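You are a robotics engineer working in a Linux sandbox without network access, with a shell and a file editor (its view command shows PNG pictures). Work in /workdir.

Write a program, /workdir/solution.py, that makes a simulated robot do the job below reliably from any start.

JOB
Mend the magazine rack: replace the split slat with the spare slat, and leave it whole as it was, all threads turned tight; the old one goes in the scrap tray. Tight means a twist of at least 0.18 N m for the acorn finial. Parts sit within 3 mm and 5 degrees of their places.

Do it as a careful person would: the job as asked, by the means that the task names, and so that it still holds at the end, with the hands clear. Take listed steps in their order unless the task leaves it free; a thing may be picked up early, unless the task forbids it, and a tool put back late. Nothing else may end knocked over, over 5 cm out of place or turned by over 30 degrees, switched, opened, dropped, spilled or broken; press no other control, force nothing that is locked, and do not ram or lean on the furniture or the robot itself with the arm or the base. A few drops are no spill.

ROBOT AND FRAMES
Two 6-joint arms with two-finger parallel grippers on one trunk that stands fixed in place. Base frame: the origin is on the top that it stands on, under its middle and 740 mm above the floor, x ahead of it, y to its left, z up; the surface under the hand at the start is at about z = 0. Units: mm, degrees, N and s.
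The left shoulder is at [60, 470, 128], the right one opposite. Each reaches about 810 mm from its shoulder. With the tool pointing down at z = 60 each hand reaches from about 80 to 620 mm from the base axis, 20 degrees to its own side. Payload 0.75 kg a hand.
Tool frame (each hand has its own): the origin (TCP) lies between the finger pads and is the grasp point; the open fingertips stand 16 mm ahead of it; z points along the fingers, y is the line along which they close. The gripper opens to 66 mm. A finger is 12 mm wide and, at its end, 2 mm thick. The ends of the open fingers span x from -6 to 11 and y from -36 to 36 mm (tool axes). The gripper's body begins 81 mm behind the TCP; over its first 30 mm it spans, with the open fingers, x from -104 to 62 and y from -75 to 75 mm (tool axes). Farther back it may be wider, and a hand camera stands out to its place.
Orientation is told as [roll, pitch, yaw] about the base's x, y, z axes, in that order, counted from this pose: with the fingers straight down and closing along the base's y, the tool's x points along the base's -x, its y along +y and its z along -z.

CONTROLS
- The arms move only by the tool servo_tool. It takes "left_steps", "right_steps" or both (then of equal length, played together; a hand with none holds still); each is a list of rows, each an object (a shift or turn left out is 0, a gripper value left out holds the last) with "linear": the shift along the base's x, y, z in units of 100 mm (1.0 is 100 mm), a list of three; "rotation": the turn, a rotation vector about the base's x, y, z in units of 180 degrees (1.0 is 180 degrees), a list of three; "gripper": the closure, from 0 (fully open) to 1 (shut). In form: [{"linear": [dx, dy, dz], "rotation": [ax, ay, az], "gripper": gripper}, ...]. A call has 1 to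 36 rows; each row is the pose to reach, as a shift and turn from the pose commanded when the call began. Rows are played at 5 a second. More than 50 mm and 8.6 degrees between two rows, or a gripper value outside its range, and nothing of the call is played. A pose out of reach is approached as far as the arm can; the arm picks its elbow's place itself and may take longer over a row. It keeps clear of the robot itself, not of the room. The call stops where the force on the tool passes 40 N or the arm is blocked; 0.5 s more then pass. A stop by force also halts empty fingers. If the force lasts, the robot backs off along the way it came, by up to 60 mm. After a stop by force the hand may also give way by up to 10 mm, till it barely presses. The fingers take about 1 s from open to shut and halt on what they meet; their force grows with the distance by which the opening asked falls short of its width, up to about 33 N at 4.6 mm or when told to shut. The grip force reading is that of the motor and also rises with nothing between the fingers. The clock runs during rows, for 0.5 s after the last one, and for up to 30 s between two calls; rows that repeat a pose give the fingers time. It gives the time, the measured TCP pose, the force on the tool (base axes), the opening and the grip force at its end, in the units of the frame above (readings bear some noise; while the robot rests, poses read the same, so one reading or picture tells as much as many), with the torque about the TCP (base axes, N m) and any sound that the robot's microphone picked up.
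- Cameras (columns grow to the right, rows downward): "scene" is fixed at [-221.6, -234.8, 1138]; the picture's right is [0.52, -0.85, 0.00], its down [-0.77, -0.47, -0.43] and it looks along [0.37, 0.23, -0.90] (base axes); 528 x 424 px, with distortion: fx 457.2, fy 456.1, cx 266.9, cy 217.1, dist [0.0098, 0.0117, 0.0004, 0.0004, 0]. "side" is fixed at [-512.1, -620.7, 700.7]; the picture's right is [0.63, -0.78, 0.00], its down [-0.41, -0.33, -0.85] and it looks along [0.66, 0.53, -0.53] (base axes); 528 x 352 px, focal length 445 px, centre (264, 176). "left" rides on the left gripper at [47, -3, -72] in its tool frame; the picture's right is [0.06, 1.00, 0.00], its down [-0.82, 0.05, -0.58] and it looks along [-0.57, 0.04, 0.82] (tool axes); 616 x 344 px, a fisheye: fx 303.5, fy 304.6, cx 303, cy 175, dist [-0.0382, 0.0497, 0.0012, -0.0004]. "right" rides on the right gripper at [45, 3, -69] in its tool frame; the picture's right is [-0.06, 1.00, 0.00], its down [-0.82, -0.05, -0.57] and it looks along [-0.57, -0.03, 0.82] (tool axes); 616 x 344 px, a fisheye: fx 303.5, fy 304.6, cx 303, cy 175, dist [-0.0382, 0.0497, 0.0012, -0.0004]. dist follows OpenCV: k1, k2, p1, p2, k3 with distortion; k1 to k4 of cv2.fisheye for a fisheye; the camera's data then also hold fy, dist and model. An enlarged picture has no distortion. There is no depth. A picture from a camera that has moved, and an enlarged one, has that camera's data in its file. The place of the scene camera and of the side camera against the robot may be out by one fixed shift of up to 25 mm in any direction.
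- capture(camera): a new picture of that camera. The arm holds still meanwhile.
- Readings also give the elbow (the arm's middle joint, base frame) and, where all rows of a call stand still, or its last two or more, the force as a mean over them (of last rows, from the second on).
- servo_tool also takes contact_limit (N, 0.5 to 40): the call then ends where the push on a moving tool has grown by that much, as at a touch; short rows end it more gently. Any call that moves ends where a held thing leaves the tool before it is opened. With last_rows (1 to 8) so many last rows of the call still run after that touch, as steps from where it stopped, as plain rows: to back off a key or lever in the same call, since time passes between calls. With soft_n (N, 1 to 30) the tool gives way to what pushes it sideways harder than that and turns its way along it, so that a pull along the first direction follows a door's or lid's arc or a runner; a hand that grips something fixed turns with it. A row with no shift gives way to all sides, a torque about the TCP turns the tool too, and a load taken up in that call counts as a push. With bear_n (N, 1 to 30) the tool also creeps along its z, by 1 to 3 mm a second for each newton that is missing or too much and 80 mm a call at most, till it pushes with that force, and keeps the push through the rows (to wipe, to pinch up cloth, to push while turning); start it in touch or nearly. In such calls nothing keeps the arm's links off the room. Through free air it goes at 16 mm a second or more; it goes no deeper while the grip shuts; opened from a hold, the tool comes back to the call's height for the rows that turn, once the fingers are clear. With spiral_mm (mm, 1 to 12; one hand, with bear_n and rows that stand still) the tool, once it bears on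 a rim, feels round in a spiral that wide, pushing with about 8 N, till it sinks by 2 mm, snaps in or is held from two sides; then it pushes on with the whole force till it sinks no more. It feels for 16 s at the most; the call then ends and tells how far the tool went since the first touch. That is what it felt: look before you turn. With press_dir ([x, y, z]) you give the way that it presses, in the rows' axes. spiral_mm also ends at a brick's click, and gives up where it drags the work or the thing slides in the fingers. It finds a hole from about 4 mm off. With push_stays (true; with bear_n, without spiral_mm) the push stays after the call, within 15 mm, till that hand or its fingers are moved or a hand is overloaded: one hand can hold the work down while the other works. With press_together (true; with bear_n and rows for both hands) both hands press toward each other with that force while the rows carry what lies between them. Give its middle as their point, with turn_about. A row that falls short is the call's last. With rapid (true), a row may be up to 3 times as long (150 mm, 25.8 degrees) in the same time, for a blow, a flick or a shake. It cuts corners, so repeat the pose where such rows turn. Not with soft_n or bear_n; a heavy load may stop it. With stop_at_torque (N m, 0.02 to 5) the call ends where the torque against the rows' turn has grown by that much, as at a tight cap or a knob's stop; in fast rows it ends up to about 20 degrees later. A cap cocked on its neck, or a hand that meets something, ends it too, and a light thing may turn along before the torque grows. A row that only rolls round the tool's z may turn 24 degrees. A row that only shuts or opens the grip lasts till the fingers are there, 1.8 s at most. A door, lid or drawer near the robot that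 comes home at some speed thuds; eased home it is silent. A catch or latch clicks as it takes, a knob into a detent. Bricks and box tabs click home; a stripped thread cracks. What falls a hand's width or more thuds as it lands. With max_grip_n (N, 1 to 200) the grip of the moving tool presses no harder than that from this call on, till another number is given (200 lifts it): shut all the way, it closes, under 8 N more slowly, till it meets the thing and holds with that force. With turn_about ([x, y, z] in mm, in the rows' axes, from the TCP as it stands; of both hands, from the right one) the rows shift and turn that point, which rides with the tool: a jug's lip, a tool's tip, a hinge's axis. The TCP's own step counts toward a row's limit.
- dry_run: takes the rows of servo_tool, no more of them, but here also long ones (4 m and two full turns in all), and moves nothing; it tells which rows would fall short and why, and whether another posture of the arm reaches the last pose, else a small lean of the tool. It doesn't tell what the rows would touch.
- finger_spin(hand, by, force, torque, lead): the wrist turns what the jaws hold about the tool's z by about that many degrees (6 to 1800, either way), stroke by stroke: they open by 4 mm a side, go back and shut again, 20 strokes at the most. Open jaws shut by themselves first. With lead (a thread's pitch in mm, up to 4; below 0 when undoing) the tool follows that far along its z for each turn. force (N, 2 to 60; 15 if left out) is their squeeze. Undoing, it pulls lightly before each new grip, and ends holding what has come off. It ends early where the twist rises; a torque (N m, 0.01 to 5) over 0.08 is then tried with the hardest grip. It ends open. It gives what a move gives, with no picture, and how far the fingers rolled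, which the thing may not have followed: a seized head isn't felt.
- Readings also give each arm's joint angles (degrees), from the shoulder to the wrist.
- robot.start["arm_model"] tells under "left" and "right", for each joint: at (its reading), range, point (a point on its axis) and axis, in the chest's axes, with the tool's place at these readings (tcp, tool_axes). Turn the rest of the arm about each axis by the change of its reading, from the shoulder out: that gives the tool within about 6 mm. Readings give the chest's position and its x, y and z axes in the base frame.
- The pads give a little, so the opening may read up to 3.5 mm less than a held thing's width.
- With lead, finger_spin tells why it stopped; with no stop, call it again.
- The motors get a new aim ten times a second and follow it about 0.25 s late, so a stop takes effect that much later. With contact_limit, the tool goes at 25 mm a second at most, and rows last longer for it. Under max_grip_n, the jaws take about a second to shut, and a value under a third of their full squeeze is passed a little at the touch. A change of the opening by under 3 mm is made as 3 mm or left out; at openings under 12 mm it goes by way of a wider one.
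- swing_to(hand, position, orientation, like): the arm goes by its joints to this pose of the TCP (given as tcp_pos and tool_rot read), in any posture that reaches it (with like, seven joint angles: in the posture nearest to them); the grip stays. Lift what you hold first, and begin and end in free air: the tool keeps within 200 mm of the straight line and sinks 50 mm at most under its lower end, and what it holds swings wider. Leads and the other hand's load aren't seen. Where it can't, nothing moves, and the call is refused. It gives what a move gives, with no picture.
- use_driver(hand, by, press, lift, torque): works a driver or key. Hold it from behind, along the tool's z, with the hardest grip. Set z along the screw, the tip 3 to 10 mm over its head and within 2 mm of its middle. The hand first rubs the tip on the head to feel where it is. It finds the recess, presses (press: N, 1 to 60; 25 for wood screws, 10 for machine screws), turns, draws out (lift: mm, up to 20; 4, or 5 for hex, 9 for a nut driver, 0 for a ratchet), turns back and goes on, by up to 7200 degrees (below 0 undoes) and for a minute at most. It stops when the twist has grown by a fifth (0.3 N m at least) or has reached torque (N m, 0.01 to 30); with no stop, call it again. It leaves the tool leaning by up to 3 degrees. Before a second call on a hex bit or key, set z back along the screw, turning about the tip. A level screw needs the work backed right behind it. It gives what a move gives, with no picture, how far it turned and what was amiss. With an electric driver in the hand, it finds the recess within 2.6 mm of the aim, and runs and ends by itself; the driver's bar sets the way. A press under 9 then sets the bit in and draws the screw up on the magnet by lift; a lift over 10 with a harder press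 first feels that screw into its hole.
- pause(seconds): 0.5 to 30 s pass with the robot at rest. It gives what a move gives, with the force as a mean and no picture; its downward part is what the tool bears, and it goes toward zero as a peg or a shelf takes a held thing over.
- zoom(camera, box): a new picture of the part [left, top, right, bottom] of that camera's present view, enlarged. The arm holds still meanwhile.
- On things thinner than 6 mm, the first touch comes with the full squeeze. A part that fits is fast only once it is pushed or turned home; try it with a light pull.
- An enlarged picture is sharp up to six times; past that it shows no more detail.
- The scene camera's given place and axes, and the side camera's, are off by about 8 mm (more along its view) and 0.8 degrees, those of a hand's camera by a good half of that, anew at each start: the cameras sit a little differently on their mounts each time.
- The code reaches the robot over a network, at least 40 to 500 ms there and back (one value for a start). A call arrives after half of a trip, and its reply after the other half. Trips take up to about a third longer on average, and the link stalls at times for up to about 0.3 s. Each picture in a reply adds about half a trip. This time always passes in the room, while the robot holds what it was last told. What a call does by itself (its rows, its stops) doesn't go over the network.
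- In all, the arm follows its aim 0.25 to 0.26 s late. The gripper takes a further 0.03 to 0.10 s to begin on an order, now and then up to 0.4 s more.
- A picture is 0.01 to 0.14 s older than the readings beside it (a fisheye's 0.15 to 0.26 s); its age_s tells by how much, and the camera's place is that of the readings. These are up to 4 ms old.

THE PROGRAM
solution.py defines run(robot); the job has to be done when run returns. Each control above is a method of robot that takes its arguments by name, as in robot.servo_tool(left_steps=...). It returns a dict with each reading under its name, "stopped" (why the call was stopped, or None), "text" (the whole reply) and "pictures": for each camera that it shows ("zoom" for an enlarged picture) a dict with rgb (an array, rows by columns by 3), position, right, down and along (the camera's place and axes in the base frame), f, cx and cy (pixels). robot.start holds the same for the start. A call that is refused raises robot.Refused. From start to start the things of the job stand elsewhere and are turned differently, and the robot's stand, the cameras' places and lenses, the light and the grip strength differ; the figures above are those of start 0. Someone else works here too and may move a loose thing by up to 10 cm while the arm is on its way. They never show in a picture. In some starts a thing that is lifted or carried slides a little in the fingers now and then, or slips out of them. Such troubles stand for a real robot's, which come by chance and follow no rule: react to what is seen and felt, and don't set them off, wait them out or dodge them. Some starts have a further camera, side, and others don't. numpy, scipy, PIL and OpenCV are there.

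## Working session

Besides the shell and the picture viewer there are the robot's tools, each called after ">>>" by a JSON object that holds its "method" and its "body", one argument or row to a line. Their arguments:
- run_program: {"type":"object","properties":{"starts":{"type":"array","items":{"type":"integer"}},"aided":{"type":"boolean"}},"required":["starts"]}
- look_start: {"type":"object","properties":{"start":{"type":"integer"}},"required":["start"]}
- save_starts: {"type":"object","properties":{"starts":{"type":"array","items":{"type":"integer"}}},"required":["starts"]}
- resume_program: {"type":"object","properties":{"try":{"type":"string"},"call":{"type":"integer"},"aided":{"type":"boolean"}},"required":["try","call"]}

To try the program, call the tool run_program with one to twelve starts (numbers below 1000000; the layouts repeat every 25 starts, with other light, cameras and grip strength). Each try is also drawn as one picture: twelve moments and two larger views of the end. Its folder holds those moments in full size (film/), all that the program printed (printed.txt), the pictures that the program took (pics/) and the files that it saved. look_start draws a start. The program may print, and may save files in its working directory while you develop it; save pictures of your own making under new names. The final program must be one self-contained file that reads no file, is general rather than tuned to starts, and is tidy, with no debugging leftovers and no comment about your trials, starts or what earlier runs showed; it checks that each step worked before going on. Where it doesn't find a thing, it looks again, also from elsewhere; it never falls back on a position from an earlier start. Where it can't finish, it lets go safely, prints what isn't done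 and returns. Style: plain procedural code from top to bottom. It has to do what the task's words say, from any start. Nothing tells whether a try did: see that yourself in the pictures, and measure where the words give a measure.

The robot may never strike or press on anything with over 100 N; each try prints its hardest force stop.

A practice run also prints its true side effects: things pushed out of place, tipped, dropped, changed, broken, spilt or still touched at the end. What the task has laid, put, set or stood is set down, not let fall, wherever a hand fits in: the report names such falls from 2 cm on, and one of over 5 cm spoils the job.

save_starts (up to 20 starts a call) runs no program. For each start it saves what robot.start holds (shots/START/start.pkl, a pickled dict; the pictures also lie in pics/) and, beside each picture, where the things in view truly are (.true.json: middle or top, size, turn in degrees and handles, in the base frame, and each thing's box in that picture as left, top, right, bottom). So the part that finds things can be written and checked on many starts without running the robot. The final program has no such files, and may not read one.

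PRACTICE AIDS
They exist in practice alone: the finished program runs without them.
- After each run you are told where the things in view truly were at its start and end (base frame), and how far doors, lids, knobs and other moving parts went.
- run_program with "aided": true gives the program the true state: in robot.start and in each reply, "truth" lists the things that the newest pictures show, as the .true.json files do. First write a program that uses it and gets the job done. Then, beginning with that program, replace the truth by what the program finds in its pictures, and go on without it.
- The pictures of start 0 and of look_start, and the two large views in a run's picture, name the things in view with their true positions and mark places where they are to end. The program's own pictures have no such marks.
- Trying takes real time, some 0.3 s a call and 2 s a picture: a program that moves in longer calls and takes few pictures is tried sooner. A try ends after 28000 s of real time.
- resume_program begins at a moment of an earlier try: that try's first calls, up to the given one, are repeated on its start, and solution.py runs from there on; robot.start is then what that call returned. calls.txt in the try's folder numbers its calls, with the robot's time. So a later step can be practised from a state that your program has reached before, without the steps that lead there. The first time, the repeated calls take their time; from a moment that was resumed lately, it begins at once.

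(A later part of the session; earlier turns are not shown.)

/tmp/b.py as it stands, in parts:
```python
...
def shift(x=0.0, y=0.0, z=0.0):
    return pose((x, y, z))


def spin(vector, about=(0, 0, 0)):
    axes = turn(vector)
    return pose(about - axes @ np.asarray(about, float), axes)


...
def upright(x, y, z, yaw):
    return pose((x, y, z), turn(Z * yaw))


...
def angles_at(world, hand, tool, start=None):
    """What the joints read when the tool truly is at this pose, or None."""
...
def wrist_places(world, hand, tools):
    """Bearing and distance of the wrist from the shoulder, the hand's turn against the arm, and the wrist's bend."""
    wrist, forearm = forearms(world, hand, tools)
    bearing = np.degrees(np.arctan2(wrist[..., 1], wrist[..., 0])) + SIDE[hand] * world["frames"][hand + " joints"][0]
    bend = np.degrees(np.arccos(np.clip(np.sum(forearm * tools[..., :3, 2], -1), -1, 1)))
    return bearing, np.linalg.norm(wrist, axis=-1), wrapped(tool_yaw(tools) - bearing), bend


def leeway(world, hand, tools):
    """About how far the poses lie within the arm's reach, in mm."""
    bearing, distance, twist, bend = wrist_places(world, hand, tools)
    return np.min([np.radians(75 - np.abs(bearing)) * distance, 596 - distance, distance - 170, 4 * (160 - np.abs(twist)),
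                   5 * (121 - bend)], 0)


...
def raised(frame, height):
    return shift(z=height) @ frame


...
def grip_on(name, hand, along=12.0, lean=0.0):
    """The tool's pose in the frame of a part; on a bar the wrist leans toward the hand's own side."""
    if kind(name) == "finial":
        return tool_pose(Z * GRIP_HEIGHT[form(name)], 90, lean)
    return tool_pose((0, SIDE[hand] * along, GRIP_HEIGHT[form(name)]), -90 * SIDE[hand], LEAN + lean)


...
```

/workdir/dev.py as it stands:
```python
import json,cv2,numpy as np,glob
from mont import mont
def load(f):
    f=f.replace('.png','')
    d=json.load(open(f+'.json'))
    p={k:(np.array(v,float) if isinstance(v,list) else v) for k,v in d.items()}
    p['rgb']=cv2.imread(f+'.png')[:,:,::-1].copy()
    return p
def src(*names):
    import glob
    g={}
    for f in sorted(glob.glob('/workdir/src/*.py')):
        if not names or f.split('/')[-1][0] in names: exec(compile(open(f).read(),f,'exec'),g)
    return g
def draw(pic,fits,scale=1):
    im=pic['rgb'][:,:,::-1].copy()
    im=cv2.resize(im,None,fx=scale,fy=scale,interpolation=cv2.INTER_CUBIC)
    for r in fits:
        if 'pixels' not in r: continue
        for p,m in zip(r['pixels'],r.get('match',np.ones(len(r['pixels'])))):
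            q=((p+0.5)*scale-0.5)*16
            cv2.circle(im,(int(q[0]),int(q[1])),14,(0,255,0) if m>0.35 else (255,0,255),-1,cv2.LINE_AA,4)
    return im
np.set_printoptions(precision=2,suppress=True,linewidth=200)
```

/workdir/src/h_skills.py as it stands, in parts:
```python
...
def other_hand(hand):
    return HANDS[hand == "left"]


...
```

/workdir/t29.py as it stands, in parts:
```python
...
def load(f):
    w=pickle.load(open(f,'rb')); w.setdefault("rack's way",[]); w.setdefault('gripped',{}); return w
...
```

```bash
cd /workdir && grep -n 'place\|GRIP' runs/033_start23/log.txt | head -90 | cut -c1-150; grep -n -B8 -A14 'Traceback' runs/033_start23/log.txt | head -50 | cut -c1-200
```

```text
6:   place number 6 slat [352.9 429.8] 91.85861224933169 share 0.2511008084668158 0.0 0.9568295478820801
8:   place fallen number 6 slat [349.72 429.3 ] -88.27130681913982 share 0.40952248249897666 0.0 0.928804794093594
13:   place number 5 slat [204. 316.] -88.0 share 0.0 0.0 0.9999794363975525
15:   place fallen number 5 slat [203.68 312.04] -90.11274713822554 share 0.45130429402487043 0.0 0.9775628309696914
20:   place number 4 slat [304. 284.] -92.00000000000001 share 0.0 0.0 0.34613246574568063
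22:   place fallen number 4 slat [359.97 282.05] 88.0 share 0.0 -56.0 0.29160845565365595
24:   place number 4 slat [419.96 220.1 ] -170.0 share 0.0 138.0 0.36166353458777456
26:   place fallen number 4 slat [419.96 220.1 ] 10.0 share 0.0 -138.0 0.2715354974003759
28:   place number 4 slat [417.14 154.95] 179.41421496604963 share 0.3375266527458278 2.0 0.34534281645065706
30:   place fallen number 4 slat [419.89 156.13] -0.1125052930062386 share 0.4844992871910338 -2.0 0.3511698305696744
32:   place number 4 slat [471.84 113.5 ] -160.00000000000003 share 0.0 58.0 0.3518780644123371
34:   place fallen number 4 slat [473.21 109.74] 20.0 share 0.0 -62.0 0.33447073434183144
42:   place number 4 slat [419.85 159.92] -179.4020347228417 share 0.3105304758298191 0.0 0.6167657975871594
44:   place fallen number 4 slat [422.94 156.58] 1.0026002903731441 share 0.552891563489927 -2.0 0.6080200773715793
49:   place left finial [398.78 406.11] 2.605796673282071e-09 share 0.45219034517693907 0.0 0.5525326312830051
51:   place fallen left finial [399.45 407.71] -1.7225356657165238 share 0.3657097340925107 0.0 0.5763761412041882
53:   place fallen left finial [398.11 407.47] 30.44368311557715 share 0.25172233505334124 0.0 0.37281961739063263
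55:   place fallen left finial [396. 400.] 59.99999999999999 share 0.0 0.0 0.5528733585961163
57:   place fallen left finial [396. 400.] 90.0 share 0.0 0.0 0.48092454951256514
59:   place fallen left finial [396. 400.] 119.99999999999999 share 0.0 0.0 0.3979157069697976
61:   place fallen left finial [396. 400.] 150.0 share 0.0 0.0 0.4937582017155364
63:   place fallen left finial [401.31 414.14] -177.93366715928966 share 0.25727061084385167 0.0 0.38805826505025226
65:   place fallen left finial [396. 400.] -149.99999999999997 share 0.0 0.0 0.4150985252344981
67:   place fallen left finial [396. 400.] -120.00000000000001 share 0.0 0.0 0.4578567799180746
69:   place fallen left finial [396. 400.] -90.00000000000001 share 0.0 0.0 0.619372337590903
71:   place fallen left finial [400.84 406.89] -59.47440151952065 share 0.2778692053397157 0.0 0.8130775094032288
73:   place fallen left finial [399.76 407.04] -26.910673380565324 share 0.4533469185286667 0.0 0.6625057458877563
79:   place right finial [ 291.87 -218.25] -3.589329383074586e-09 share 0.7647418299637243 0.0 0.9852036535739899
81:   place fallen right finial [ 291.95 -217.18] 1.9339029719384555 share 0.4714150224249736 0.0 0.9796986356377602
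83:   place fallen right finial [ 292.37 -217.06] 25.046024085460886 share 0.3817356526507508 0.0 0.9482126235961914
85:   place fallen right finial [ 290.67 -213.61] 61.93926320210264 share 0.25767703189875313 0.0 0.9087816476821899
87:   place fallen right finial [ 289.77 -213.86] 91.21351256624008 share 0.32574442790440433 0.0 0.893918015062809
89:   place fallen right finial [ 289.99 -215.15] 120.60026432666032 share 0.3186556669850826 0.0 0.9501880258321762
91:   place fallen right finial [ 291.31 -215.73] 153.46665009429765 share 0.30562284989137023 0.0 0.9856525436043739
93:   place fallen right finial [ 291.84 -215.88] -179.60315304605712 share 0.373469695000182 0.0 0.9615228027105331
95:   place fallen right finial [ 292.32 -215.77] -152.88529096683777 share 0.31079304892525766 0.0 0.9161714762449265
97:   place fallen right finial [ 293.45 -215.3 ] -120.51294641827045 share 0.3195442964553179 0.0 0.8740307651460171
99:   place fallen right finial [ 293.9  -213.94] -91.31604659300375 share 0.292809167470103 0.0 0.8978045247495174
101:   place fallen right finial [ 292.88 -213.66] -60.52697517909498 share 0.260681950602802 0.0 0.9542399421334267
103:   place fallen right finial [ 291.46 -216.47] -24.860291577622945 share 0.3600418044802133 0.0 0.9396458864212036
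106:GRIP spare slat 12.56689453125 right [  96.96 -309.69   12.4 ] 103.71261174850041 [  0. -22.   8.] [0. 0. 0.]
207:GRIP fallen number 4 slat 3.1391286849975586 left [422.76 158.39   6.  ] 0.9686732793980204 [ 0. 95. 14.] [0. 0. 0.]
251:GRIP fallen number 4 slat 17.600290298461914 left [390.99 239.95   5.93] 0.2906836030789959 [ 0. 95. 14.] [0. 0. 0.]
293:GRIP fallen number 4 slat 17.599136352539062 left [392.9  239.13   5.93] 0.48590370807149114 [ 0. 95. 14.] [0. 0. 0.]
336:   place number 4 slat [384. 384.] 180.0 share 0.0 -140.0 0.8156796498801154
338:   place fallen number 4 slat [391.21 262.74] 0.355110923384317 share 0.4520292041891548 24.0 0.9266466515075628
340:   place fallen number 4 slat [391.26 261.28] 0.293255864756922 share 0.4023372125592907 0.0 0.8480223675233676
341:GRIP fallen number 4 slat 17.609458923339844 left [391.26 261.28   5.95] 0.293255864756922 [ 0. 70. 14.] [0. 0. 0.]
349:   place number 4 slat [384. 390.] 180.0 share 0.0 -138.0 0.7493655690513666
351:   place fallen number 4 slat [391.28 256.52] 0.3945928379286048 share 0.4686165918797242 18.0 0.8790129927389535
353:   place fallen number 4 slat [391.32 256.57] 0.4007971835658936 share 0.46213660557324543 18.0 0.8790394137191883
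355:   place number 4 slat [384. 106.] 180.0 share 0.0 102.0 0.5620139026244243
357:   place fallen number 4 slat [391.54 216.99] 0.4361145277777601 share 0.2947089720827355 2.0 0.7676022052667969
359:   place number 4 slat [392.84 311.09] -179.61740084634675 share 0.2709959281776673 -16.0 0.778144748102969
361:   place number 4 slat [392.88 311.04] -179.6410353945491 share 0.2812478097751912 0.0 0.7115571500279775
363:   place fallen number 4 slat [391.04 290.64] 0.3512057324297654 share 0.32509736390399363 -6.0 0.8168477336745458
365:   place number 4 slat [388. 146.] 180.0 share 0.0 6.0 0.6294219311049137
367:   place fallen number 4 slat [388.  90.] 0.0 share 0.0 -62.0 0.63284659047413
374:   place number 4 slat [391.6  233.73] -179.7293633625913 share 0.3890310829135147 2.0 0.9722123349085451
376:   place fallen number 4 slat [391.63 236.33] 0.317992599083991 share 0.4920001029095812 -2.0 0.9648130451931674
377:GRIP fallen number 4 slat 17.667163848876953 left [391.62 238.33   5.99] 0.317992599083991 [ 0. 95. 14.] [0. 0. 0.]
419:GRIP fallen number 4 slat 17.59493064880371 left [393.31 237.99   5.96] 0.7225389501528021 [ 0. 95. 14.] [0. 0. 0.]
465:   place number 4 slat [399.07 339.95] -2.0 share 0.0 88.0 0.9682279945816846
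467:   place fallen number 4 slat [392.87 259.21] 0.24987344753716803 share 0.45673206353191614 22.0 0.9507285153788047
469:   place fallen number 4 slat [392.85 257.14] 0.22962286126870318 share 0.40854680405170857 0.0 0.8708719805949984
470:GRIP fallen number 4 slat 17.59416389465332 left [392.85 257.14   5.95] 0.22962286126870318 [ 0. 70. 14.] [0. 0. 0.]
481:   place number 4 slat [400. 382.] 180.0 share 0.0 -138.0 0.5723044785503297
483:   place fallen number 4 slat [393.12 215.25] 0.40923974673742436 share 0.4111890165492713 -22.0 0.6818870377790066
485:   place fallen number 4 slat [393.15 215.5 ] 0.35605660279022716 share 0.33448031288600866 -14.0 0.6859404665042913
487:   place number 4 slat [400. 428.] 180.0 share 0.0 -140.0 0.5149733987969481
489:   place fallen number 4 slat [392.72 284.3 ] 0.33869857755594257 share 0.3427723514049081 0.0 0.6568336966781453
491:   place number 4 slat [400.  66.] 180.0 share 0.0 134.0 0.43292124381360525
493:   place fallen number 4 slat [393.18 213.76] 0.40645189312483154 share 0.26270664268747207 14.0 0.5459881583987252
495:   place fallen number 4 slat [393.12 215.24] 0.36786848744162093 share 0.27320390421431445 0.0 0.6134151728579365
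497:   place number 4 slat [386.47 130.05] -4.0 share 0.0 -22.0 0.5216508427813936
499:   place fallen number 4 slat [385.35 114.09] -4.0 share 0.0 -38.0 0.5006164661494853
506:   place number 4 slat [393.21 234.59] -179.89515171800878 share 0.39251138030387983 0.0 0.956621627137065
508:   place fallen number 4 slat [393.29 237.05] 0.16888146441019586 share 0.4943366117841288 0.0 0.9637782255297199
509:GRIP fallen number 4 slat 17.644786834716797 left [393.29 237.05   6.  ] 0.16888146441019586 [ 0. 95. 14.] [0. 0. 0.]
550:GRIP fallen number 4 slat 17.5666446685791 left [392.24 239.21   5.96] 0.7340409017616956 [ 0. 95. 14.] [0. 0. 0.]
592:GRIP fallen number 4 slat 17.55132293701172 left [392.06 239.64   5.94] 0.6016991846513667 [ 0. 95. 14.] [0. 0. 0.]
215-mv 1085 l [420.3 253.7  20. ] err [ 0.8 -0.1 -1.1] [-0.2 -0.1  0.2] dq [-0.1  0.1  0.1  0.3 -0.4 -0.1] F [-2.4, 0.8, 3.1] o 42.0  
216-  see 110 left camera f303 fallen number 4 slat share 0.41 n 52 step [ 0.11 -0.26  0.03 -0.01 -0.    0.04] sur 0.2 sd [0.2  0.22 0.35 0.13 0.17 0.11] 
217-   there fallen number 4 slat -20.0
218-mv 1088 l [420.3 253.6  58.5] err [-0.3  0.1 -3.1] [0.2 0.6 0.1] dq [-0.   0.6 -0.2 -0.   0.3  0.2] F [2.0, -1.6, -6.9] o 16.8  
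219-  see 111 left camera f303 fallen number 4 slat share 0.43 n 46 step [-0.39  0.5  -1.64  1.17 -0.24 -0.25] sur 1.7 sd [0.19 0.26 0.89 0.45 0.96 0.09] 
220-  see 112 left camera f303 fallen number 4 slat share 0.42 n 46 step [-0.25  0.54 -3.18  1.92 -0.24 -0.18] sur 1.1 sd [0.21 0.26 1.23 0.61 0.95 0.1 ] 
221-  see 113 left camera f303 fallen number 4 slat share 0.41 n 43 step [ 0.14  0.71 -5.32  2.96 -0.07  0.01] sur 0.7 sd [0.21 0.3  1.32 0.66 0.94 0.11] 
222-HELD True [-0.11 -0.12  0.41 -0.   -0.94 -0.15]
223:Traceback (most recent call last):
224-  File "/workdir/src/i_job.py", line 156, in persist
225-    step(world, *details)
226-    ~~~~^^^^^^^^^^^^^^^^^
227-  File "/workdir/src/i_job.py", line 78, in refit
228-    hand = hand_over(world, hand, name)
229-  File "/workdir/src/h_skills.py", line 286, in hand_over
230-    travel(world, giver, tool_for(world, fallen, shift(300, 0, 330) @ spin(-X * 45 * side) @ spin(-Z * 90)), within=5)
231-    ~~~~~~^^^^^^^^^^^^^^^^^^^^^^^^^^^^^^^^^^^^^^^^^^^^^^^^^^^^^^^^^^^^^^^^^^^^^^^^^^^^^^^^^^^^^^^^^^^^^^^^^^^^^^^^^^^^
232-  File "/workdir/src/e_motion.py", line 202, in travel
233-    reach(world, hand, *stops, goal, **options)
234-    ~~~~~^^^^^^^^^^^^^^^^^^^^^^^^^^^^^^^^^^^^^^
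235-  File "/workdir/src/e_motion.py", line 171, in reach
236-    raise RuntimeError(f"the {hand} arm could not move on: {stopped}")
237-RuntimeError: the left arm could not move on: out of reach
--
257-   there fallen number 4 slat 20.0
258-mv 1127 l [390.5 334.7  20. ] err [-1.1 -0.5 -0.8] [-0.1 -0.   0.1] dq [ 0.1 -0.1  0.3  0.2 -0.3 -0.1] F [1.6, -0.3, 5.9] o 42.0  
259-  see 119 left camera f303 fallen number 4 slat share 0.40 n 50 step [ 0.04  0.3   0.07 -0.01 -0.    0.05] sur 0.2 sd [0.18 0.26 0.37 0.14 0.18 0.1 ] 
260-   there fallen number 4 slat -20.0
261-mv 1131 l [389.1 334.1  59. ] err [-0.5 -0.1  0.4] [-0.1 -0.1  0.1] dq [-0.  -0.2  0.2  0.1 -0.2 -0.1] F [1.6, -0.4, -7.1] o 16.8  
262-  see 120 left camera f303 fallen number 4 slat share 0.48 n 51 step [-0.02  1.04  0.83  0.1   0.09 -0.02] sur 0.6 sd [0.18 0.3  0.41 0.2  0.94 0.09] 
263-HELD True [-0.66 -0.02  0.93 -0.01 -0.08 -0.01]
264-mv 1136 r [ 250. -400.  340.] err [-3.9 -1.2  3. ] [ 0.3 -0.7  0.2] dq [ 0.1 -0.9  0.  -0.   0.2 -0.1] F [6.0, 1.9, 4.6] o 58.8  
265:Traceback (most recent call last):
266-  File "/workdir/src/i_job.py", line 156, in persist
267-    step(world, *details)
268-    ~~~~^^^^^^^^^^^^^^^^^
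269-  File "/workdir/src/i_job.py", line 78, in refit
270-    hand = hand_over(world, hand, name)
271-  File "/workdir/src/h_skills.py", line 286, in hand_over
272-    travel(world, giver, tool_for(world, fallen, shift(300, 0, 330) @ spin(-X * 45 * side) @ spin(-Z * 90)), within=5)
273-    ~~~~~~^^^^^^^^^^^^^^^^^^^^^^^^^^^^^^^^^^^^^^^^^^^^^^^^^^^^^^^^^^^^^^^^^^^^^^^^^^^^^^^^^^^^^^^^^^^^^^^^^^^^^^^^^^^^
274-  File "/workdir/src/e_motion.py", line 202, in travel
275-    reach(world, hand, *stops, goal, **options)
276-    ~~~~~^^^^^^^^^^^^^^^^^^^^^^^^^^^^^^^^^^^^^^
277-  File "/workdir/src/e_motion.py", line 171, in reach
278-    raise RuntimeError(f"the {hand} arm could not move on: {stopped}")
279-RuntimeError: the left arm could not move on: out of reach
--
299-   there fallen number 4 slat 20.0
300-mv 1176 l [392.3 333.6  20. ] err [-0.1 -0.1 -0.5] [-0.1 -0.  -0.3] dq [-0.   0.1  0.   0.1 -0.  -0.5] F [0.3, -0.5, 6.8] o 41.8  
```

```bash
cd /workdir && sed -n '44,76p' runs/033_start23/log.txt | grep see | cut -c1-170 | head -16; cat > /tmp/q.py <<'E'
import sys; sys.path.insert(0,'/workdir')
from t29 import *
w=load('/workdir/runs/033_start23/found.pkl')
print(LOWEST_ANGLES,HIGHEST_ANGLES)
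for giver in HANDS:
  taker=other_hand(giver); side=SIDE[giver]
  for yaw in (-90,90):
    for x,z in ((300,330),(380,330)):
        F=shift(x,0,z)@spin(-X*45*side)@spin(Z*yaw)
        g=F@grip_on('fallen slat',giver,95)
        sgn=1 if yaw==-90 else -1
        t=F@spin(Y*90*side*sgn)@grip_on('slat',taker,12)
        print(giver,yaw,x,z,'giver',angles_at(w,giver,g),np.round(wrist_places(w,giver,g)),'taker',angles_at(w,taker,t),np.round(wrist_places(w,taker,t)))
E
python3 /tmp/q.py
```

```text
  see 025 left camera f303 rack share 0.65 n 80 step [-0.34 -0.31 -0.01  0.02  0.01  0.03] sur 0.6 sd [0.44 0.58 0.75 0.12 0.13 0.12] 
  see 026 left camera f303 leaflet share 0.00 n 0 step [0. 0. 0. 0. 0. 0.] sur 0.0 sd [1.63 1.08 1.55 0.16 0.17 0.34] REJECTED
  see 027 left camera f303 left finial share 0.45 n 12 step [ 2.8   6.16  0.01  0.   -0.   -0.  ] sur 0.6 sd [1.02 0.94 0.78 0.17 0.17 0.2 ] 
  see 028 left camera f303 fallen left finial share 0.37 n 18 step [ 3.48  7.77 -0.    2.35 -0.   -1.72] sur 0.8 sd [1.03 0.66 0.78 9.91 0.17 8.5 ] 
  see 029 left camera f303 fallen left finial share 0.25 n 13 step [ 5.6   5.47  0.01  2.84 -0.    0.45] sur 0.7 sd [1.48 0.74 0.78 9.87 0.17 8.63] 
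  see 030 left camera f303 fallen left finial share 0.24 n 11 step [ 5.91  2.65  0.    2.03 -0.    1.89] sur 0.6 sd [ 1.4   0.85  0.78 10.29  0.17  8.06] REJECTED
  see 031 left camera f303 fallen left finial share 0.25 n 13 step [ 6.65 -1.86  0.01  1.42 -0.   -1.88] sur 0.6 sd [1.06 0.97 0.78 6.34 0.17 4.63] REJECTED
  see 032 left camera f303 fallen left finial share 0.19 n 10 step [ 4.16 -5.05  0.02 -6.   -0.   -0.88] sur 0.7 sd [1.14 1.11 0.78 7.27 0.17 8.09] REJECTED
  see 033 left camera f303 fallen left finial share 0.22 n 11 step [  1.07 -16.2    0.01  -1.31   0.    -0.82] sur 1.4 sd [1.45 0.98 0.78 9.05 0.17 8.21] REJECTED
  see 034 left camera f303 fallen left finial share 0.26 n 13 step [ -5.34 -14.27   0.05  -4.65   0.     2.07] sur 1.3 sd [1.49 0.75 0.78 5.61 0.17 8.05] 
  see 035 left camera f303 fallen left finial share 0.18 n 10 step [-6.44 -2.78 -0.    5.88  0.   -3.09] sur 0.8 sd [1.46 0.93 0.78 8.33 0.17 8.08] REJECTED
  see 036 left camera f303 fallen left finial share 0.25 n 13 step [-7.39  1.13 -0.01  2.21 -0.   -1.45] sur 0.7 sd [ 1.23  0.89  0.78 10.31  0.17  7.93] REJECTED
  see 037 left camera f303 fallen left finial share 0.24 n 12 step [-5.99  5.57  0.01 -0.03  0.    3.87] sur 0.8 sd [ 1.06  1.    0.78 11.33  0.17  6.05] REJECTED
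  see 038 left camera f303 fallen left finial share 0.28 n 13 step [-3.57  7.71  0.01 -1.48  0.    0.52] sur 0.7 sd [ 1.01  0.97  0.78 10.99  0.17  6.57] 
  see 039 left camera f303 fallen left finial share 0.45 n 22 step [-0.27  8.03 -0.03 -5.91  0.    3.09] sur 0.9 sd [0.78 0.74 0.77 9.64 0.17 6.12] 
  see 040 right camera f303 rack share 0.51 n 182 step [-0.97  0.13  0.46  0.07  0.03  0.05] sur 0.9 sd [0.36 0.54 0.52 0.09 0.11 0.1 ] 
[ -76.5 -100.    16.  -170.  -100.  -172. ] [ 76.5  68.  175.  170.  124.  172. ]
left -90 300 330 giver None [ -39.  613. -141.  101.] taker [63.38  3.6  77.58  3.14 50.16 68.28] [ 63. 507. -63.  54.]
left -90 380 330 giver None [ -34.  667. -146.  102.] taker [53.56 12.74 65.23 11.22 54.95 57.38] [ 53. 540. -53.  58.]
left 90 300 330 giver [72.14 -4.19 85.02 -0.71 51.47 80.04] [-73. 483.  73.  53.] taker [  48.77   19.57   55.28   38.22   79.14 -134.4 ] [ 48. 564. 132.  83.]
left 90 380 330 giver [60.1   2.02 77.76 10.31 53.05 65.14] [-61. 505.  61.  54.] taker None [ 42. 610. 138. 100.]
right -90 300 330 giver [75.59 -3.03 84.81 -8.03 49.54 83.47] [ 75. 486. -75.  53.] taker [  45.69   19.83   54.02   44.39   82.7  -136.44] [ -46.  564. -134.   84.]
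right -90 380 330 giver [63.5   2.71 77.88  2.99 50.74 68.49] [ 63. 506. -63.  54.] taker None [ -39.  611. -141.  101.]
right 90 300 330 giver None [ 41. 612. 139. 101.] taker [60.02  2.92 77.45 10.44 52.47 64.94] [-60. 506.  60.  53.]
right 90 380 330 giver None [ 36. 665. 144. 102.] taker [50.39 12.47 64.77 18.21 57.52 54.47] [-51. 539.  51.  59.]
```

```bash
cd /workdir && cat > /tmp/q.py <<'E'
import sys; sys.path.insert(0,'/workdir')
from t29 import *
w=load('/workdir/runs/033_start23/found.pkl')
res=[]
for x in range(220,400,20):
 for y in range(-100,101,25):
  for psi in range(-60,61,15):
    L=[]
    for giver in HANDS:
      taker=other_hand(giver); side=SIDE[giver]
      F=upright(x,y*side,320,psi*side)@spin(-X*45*side)@spin(Z*90*side)
      for a in (95,20):
        g=F@grip_on('fallen slat',giver,a)
        for back in (0,80):
            t=F@spin(-Y*90)@raised(grip_on('slat',taker,107-a),back)
            L+=[leeway(w,giver,g@shift(z=-back)),leeway(w,taker,t)]
    res.append((min(L),x,y,psi))
res.sort(reverse=True); print(res[:8])
_,x,y,psi=res[0]
for giver in HANDS:
      taker=other_hand(giver); side=SIDE[giver]
      F=upright(x,y*side,320,psi*side)@spin(-X*45*side)@spin(Z*90*side)
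      for a in (95,20):
        print(angles_at(w,giver,F@grip_on('fallen slat',giver,a)),angles_at(w,taker,F@spin(-Y*90)@grip_on('slat',taker,107-a)))
E
python3 /tmp/q.py; cd runs/033_start23; python3 - <<'E'
import cv2,numpy as np
ims=[]
for n in (27,28,39,34):
    im=cv2.imread('fit%03d.jpg'%n)
    ref=cv2.imread('fit026.jpg'); d=np.abs(im.astype(int)-ref).sum(2)>150
    if n==27: ys,xs=np.nonzero(d); c=int(np.median(xs)),int(np.median(ys))
    ims.append(cv2.resize(im[c[1]-30:c[1]+30,c[0]-30:c[0]+30],None,fx=6,fy=6,interpolation=cv2.INTER_CUBIC))
ims.append(cv2.resize(ref[c[1]-30:c[1]+30,c[0]-30:c[0]+30],None,fx=6,fy=6,interpolation=cv2.INTER_CUBIC))
cv2.imwrite('/workdir/v/m.png',np.hstack(ims))
E
```

```text
[(np.float64(81.08846100004928), 260, 0, -30), (np.float64(80.83527088608241), 260, 25, -30), (np.float64(75.2049570734188), 240, 25, -30), (np.float64(72.29870992217468), 280, 0, -30), (np.float64(71.34616325329341), 280, 25, -30), (np.float64(68.39657122965662), 260, -25, -30), (np.float64(66.85331757982036), 240, 0, -30), (np.float64(66.11107941941191), 260, 50, -30)]
[59.67 -9.83 93.15 34.39 60.2  29.69] [ 61.56   1.51  82.29  15.32  50.03 -99.63]
[53.85  3.03 78.51 37.07 64.88 25.38] [  49.91    2.81   80.6    24.09   54.79 -112.49]
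[63.51 -9.18 93.36 27.25 56.78 33.22] [  58.05    1.08   81.79   22.72   53.06 -103.15]
[57.26  3.43 78.86 30.34 61.61 28.34] [  46.46    2.92   79.64   31.11   58.17 -115.62]
```

View /workdir/v/m.png

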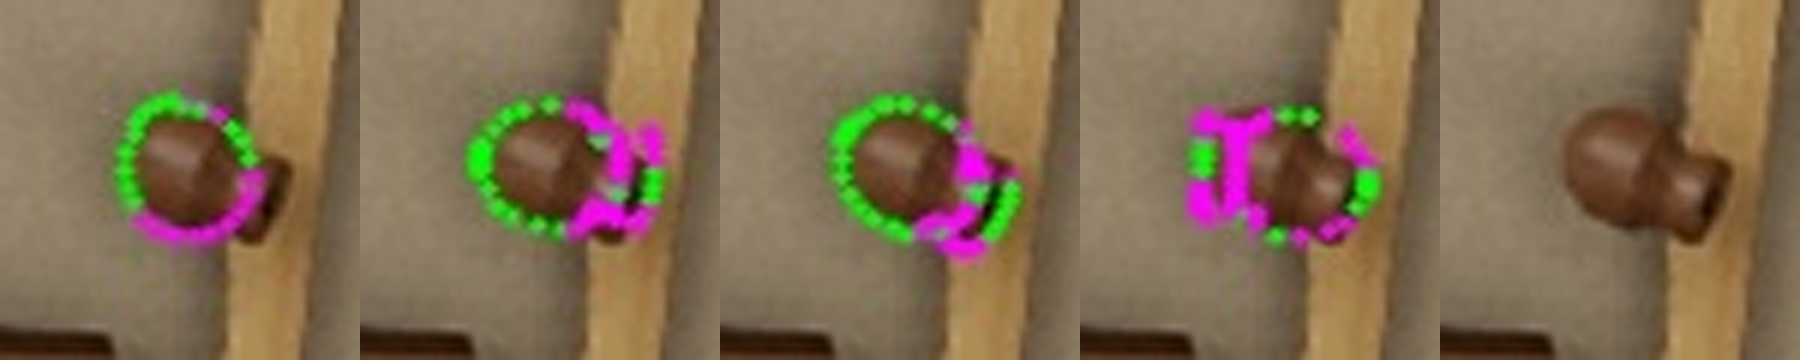

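```bash
cd /workdir && ls && wc -l src/*.py && cat solution.py && cat dev_solution.py && cat devrun.py
```

```text
__pycache__
ba.py
build.py
cal.pkl
dev.py
dev_solution.py
devrun.py
e1.py
e2.py
e3.py
e4.py
e5.py
ed.py
final_v1.py
final_v2.py
lay.py
lib0.py
lint.py
mont.py
mv.py
pics
runs
shots
sl.py
solution.py
src
src_v1
src_v2
src_v3
src_v4
src_v5
src_v6
src_v7
src_v8
st.py
st2.py
start0
summ.py
t1.py
t10.py
t11.py
t12.py
t13.py
t14.py
t15.py
t16.py
t17.py
t18.py
t19.py
t2.py
t20.py
t21.py
t22.py
t23.py
t24.py
t25.py
t26.py
t27.py
t28.py
t29.py
t3.py
t4.py
t5.py
t6.py
t7.py
t8.py
t9.py
tr.py
tz.py
v
  123 src/a_geom.py
  194 src/b_fit.py
  117 src/c_things.py
  270 src/d_world.py
  226 src/e_motion.py
  164 src/f_find.py
  178 src/g_room.py
  596 src/h_skills.py
  173 src/i_job.py
 2041 total
import sys; sys.path.insert(0,'/workdir')
import devrun, numpy as np, pickle
G=devrun.G
def run(robot):
    globals().update({k:v for k,v in G.items() if k!='run'})
    def hook(w,k):
        if k!=10: return
        w.setdefault("rack's way",[located(w,'rack')]); w.setdefault('gripped',{})
        devrun.CALLS[0]=507
        take_reading(w,w['robot'].pause(seconds=0.5))
        for h in HANDS: lose_command(w,h); regain_command(w,h)
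        names=('number 6 slat','number 5 slat','number 4 slat','left finial','right finial')
        for n in names: lose_track(w,n)
        for n in names:
            find(w,n)
            f=[p for p in postures(n) if p in w['shapes']][0]
            print(f,located(w,f)[:3,3],round(heading(located(w,f))),'call',devrun.CALLS[0])
        w['_step']=9; w['_call']=devrun.CALLS[0]; save(w,'found')
    devrun.drive(robot,resume='/workdir/runs/029_start23/step09.pkl',hook=hook)
import sys; sys.path.insert(0,'/workdir')
import devrun
def run(robot): devrun.drive(robot)
"""Development harness: loads src/*.py and supplies tracing."""
import glob,pickle,cv2,numpy as np,time
from dev import draw
np.set_printoptions(precision=2,suppress=True,linewidth=220)
G={}
LOG=[None];N=[0]
def log(*a):
    if LOG[0] is None: LOG[0]=open('log.txt','w')
    print(*a,file=LOG[0],flush=True)
def TRACE(world,picture,name,found,step,surprise,good):
    N[0]+=1
    cam=world['parent']['picture']
    log('  see %03d'%N[0],cam,'f%d'%picture['f'],name,'share %.2f n %d'%(found['share'],found['count']),'step',step,'sur %.1f'%surprise,'sd',np.sqrt(np.abs(np.diag(found['cover']))),'' if good else 'REJECTED')
    cv2.imwrite('fit%03d.jpg'%N[0],draw(picture,[found]))
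def MOVED(world,hand,goal,stopped,change,angles,lag):
    T=G['located'](world,hand);r=world['reading']
    log('mv %.0f'%r['clock'],hand[0],goal[:3,3].round(1),'err',(T[:3,3]-goal[:3,3]).round(1),G['turn_of'](T[:3,:3]@goal[:3,:3].T).round(1),'dq',(world['angles'][hand]-angles).round(1),'F',r[hand+'_contact_force'],'o',r[hand+'_opening'],stopped or '','' if world['sure'][hand] else '?')
G.update(TRACE=TRACE,MOVED=MOVED,log=log)
for f in sorted(glob.glob('/workdir/src/*.py')): exec(compile(open(f).read(),f,'exec'),G)
_fit=G['fit']
def fit(picture,solids,guess,freedom,others=(),spacing=6.0):
    r=_fit(picture,solids,guess,freedom,others,spacing)
    if os.path.exists('/workdir/DUMP'):
        with open('fits.pkl','ab') as o: pickle.dump((N[0]+1,CALLS[0],{k:v for k,v in picture.items() if k not in('rgb','colours')},solids,guess,freedom,others,spacing,r['pose'],r['share']),o)
    return r
G['fit']=fit
def save(world,name):
    pickle.dump({k:v for k,v in world.items() if k!='robot'},open(name+'.pkl','wb'))
    log('SAVED',name,'clock',world['reading']['clock'])
def restore(robot,path):
    w=pickle.load(open(path,'rb'));w['robot']=robot
    return w
G.update(save=save,restore=restore)
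def truth(reply,name):
    t=reply['truth'];t=t['things'] if isinstance(t,dict) else t
    return [x for x in t if x['name']==name]
G['truth']=truth

import traceback,types,json,os
CALLS=[0]
def proxy(robot,hook=None):
    P=types.SimpleNamespace(start=robot.start,Refused=robot.Refused)
    def wrap(n):
        f=getattr(robot,n)
        def g(**k):
            CALLS[0]+=1
            r=f(**k)
            LAST[0]=r
            if r.get('truth'):
                t=r['truth'];t=t['things'] if isinstance(t,dict) else t
                with open('truth.jsonl','a') as o: o.write(json.dumps([CALLS[0],N[0],[(x['name'],x['centre'],x['yaw'],x.get('tilt')) for x in t if 'centre' in x]])+'\n')
            if r.get('stopped'): log('STOPPED call',CALLS[0],r['stopped'])
            if r.get('sound') or 'heard' in r.get('text','') or 'microphone' in r.get('text',''): log('SOUND',r.get('sound'),[l for l in r['text'].split('\n') if 'heard' in l or 'sound' in l or 'microphone' in l])
            return r
        return g
    for n in ('servo_tool','capture','zoom','swing_to','dry_run','finger_spin','pause'): setattr(P,n,wrap(n))
    return P
LAST=[None]
G['traceback']=traceback
def drive(robot,resume=None,until=99,after=None,hook=None):
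    """resume: path of a stepNN.pkl; hook(world,k) is called before step k"""
    P=proxy(robot); k=[0]; first=0
    if resume:
        w=restore(P,resume); first=w['_step']; CALLS[0]=w['_call']; G['new_world']=lambda r: w
    f=G['persist']
    def g(world,words,*a):
        k[0]+=1
        if k[0]<=first: return True
        if k[0]>until: raise StopIteration
        if hook: hook(world,k[0])
        log('=== STEP',k[0],words,'call',CALLS[0],'clock',world['reading']['clock'])
        r=f(world,words,*a)
        world['_step']=k[0];world['_call']=CALLS[0]
        save(world,'step%02d'%k[0]); log('   at call',CALLS[0])
        return r
    G['persist']=g
    try: G['run'](P)
    except StopIteration: print('until',k[0]-1,'call',CALLS[0])
    except Exception as e:
        log(traceback.format_exc()); print('CRASH step',k[0],'call',CALLS[0],repr(e)[:300])
```

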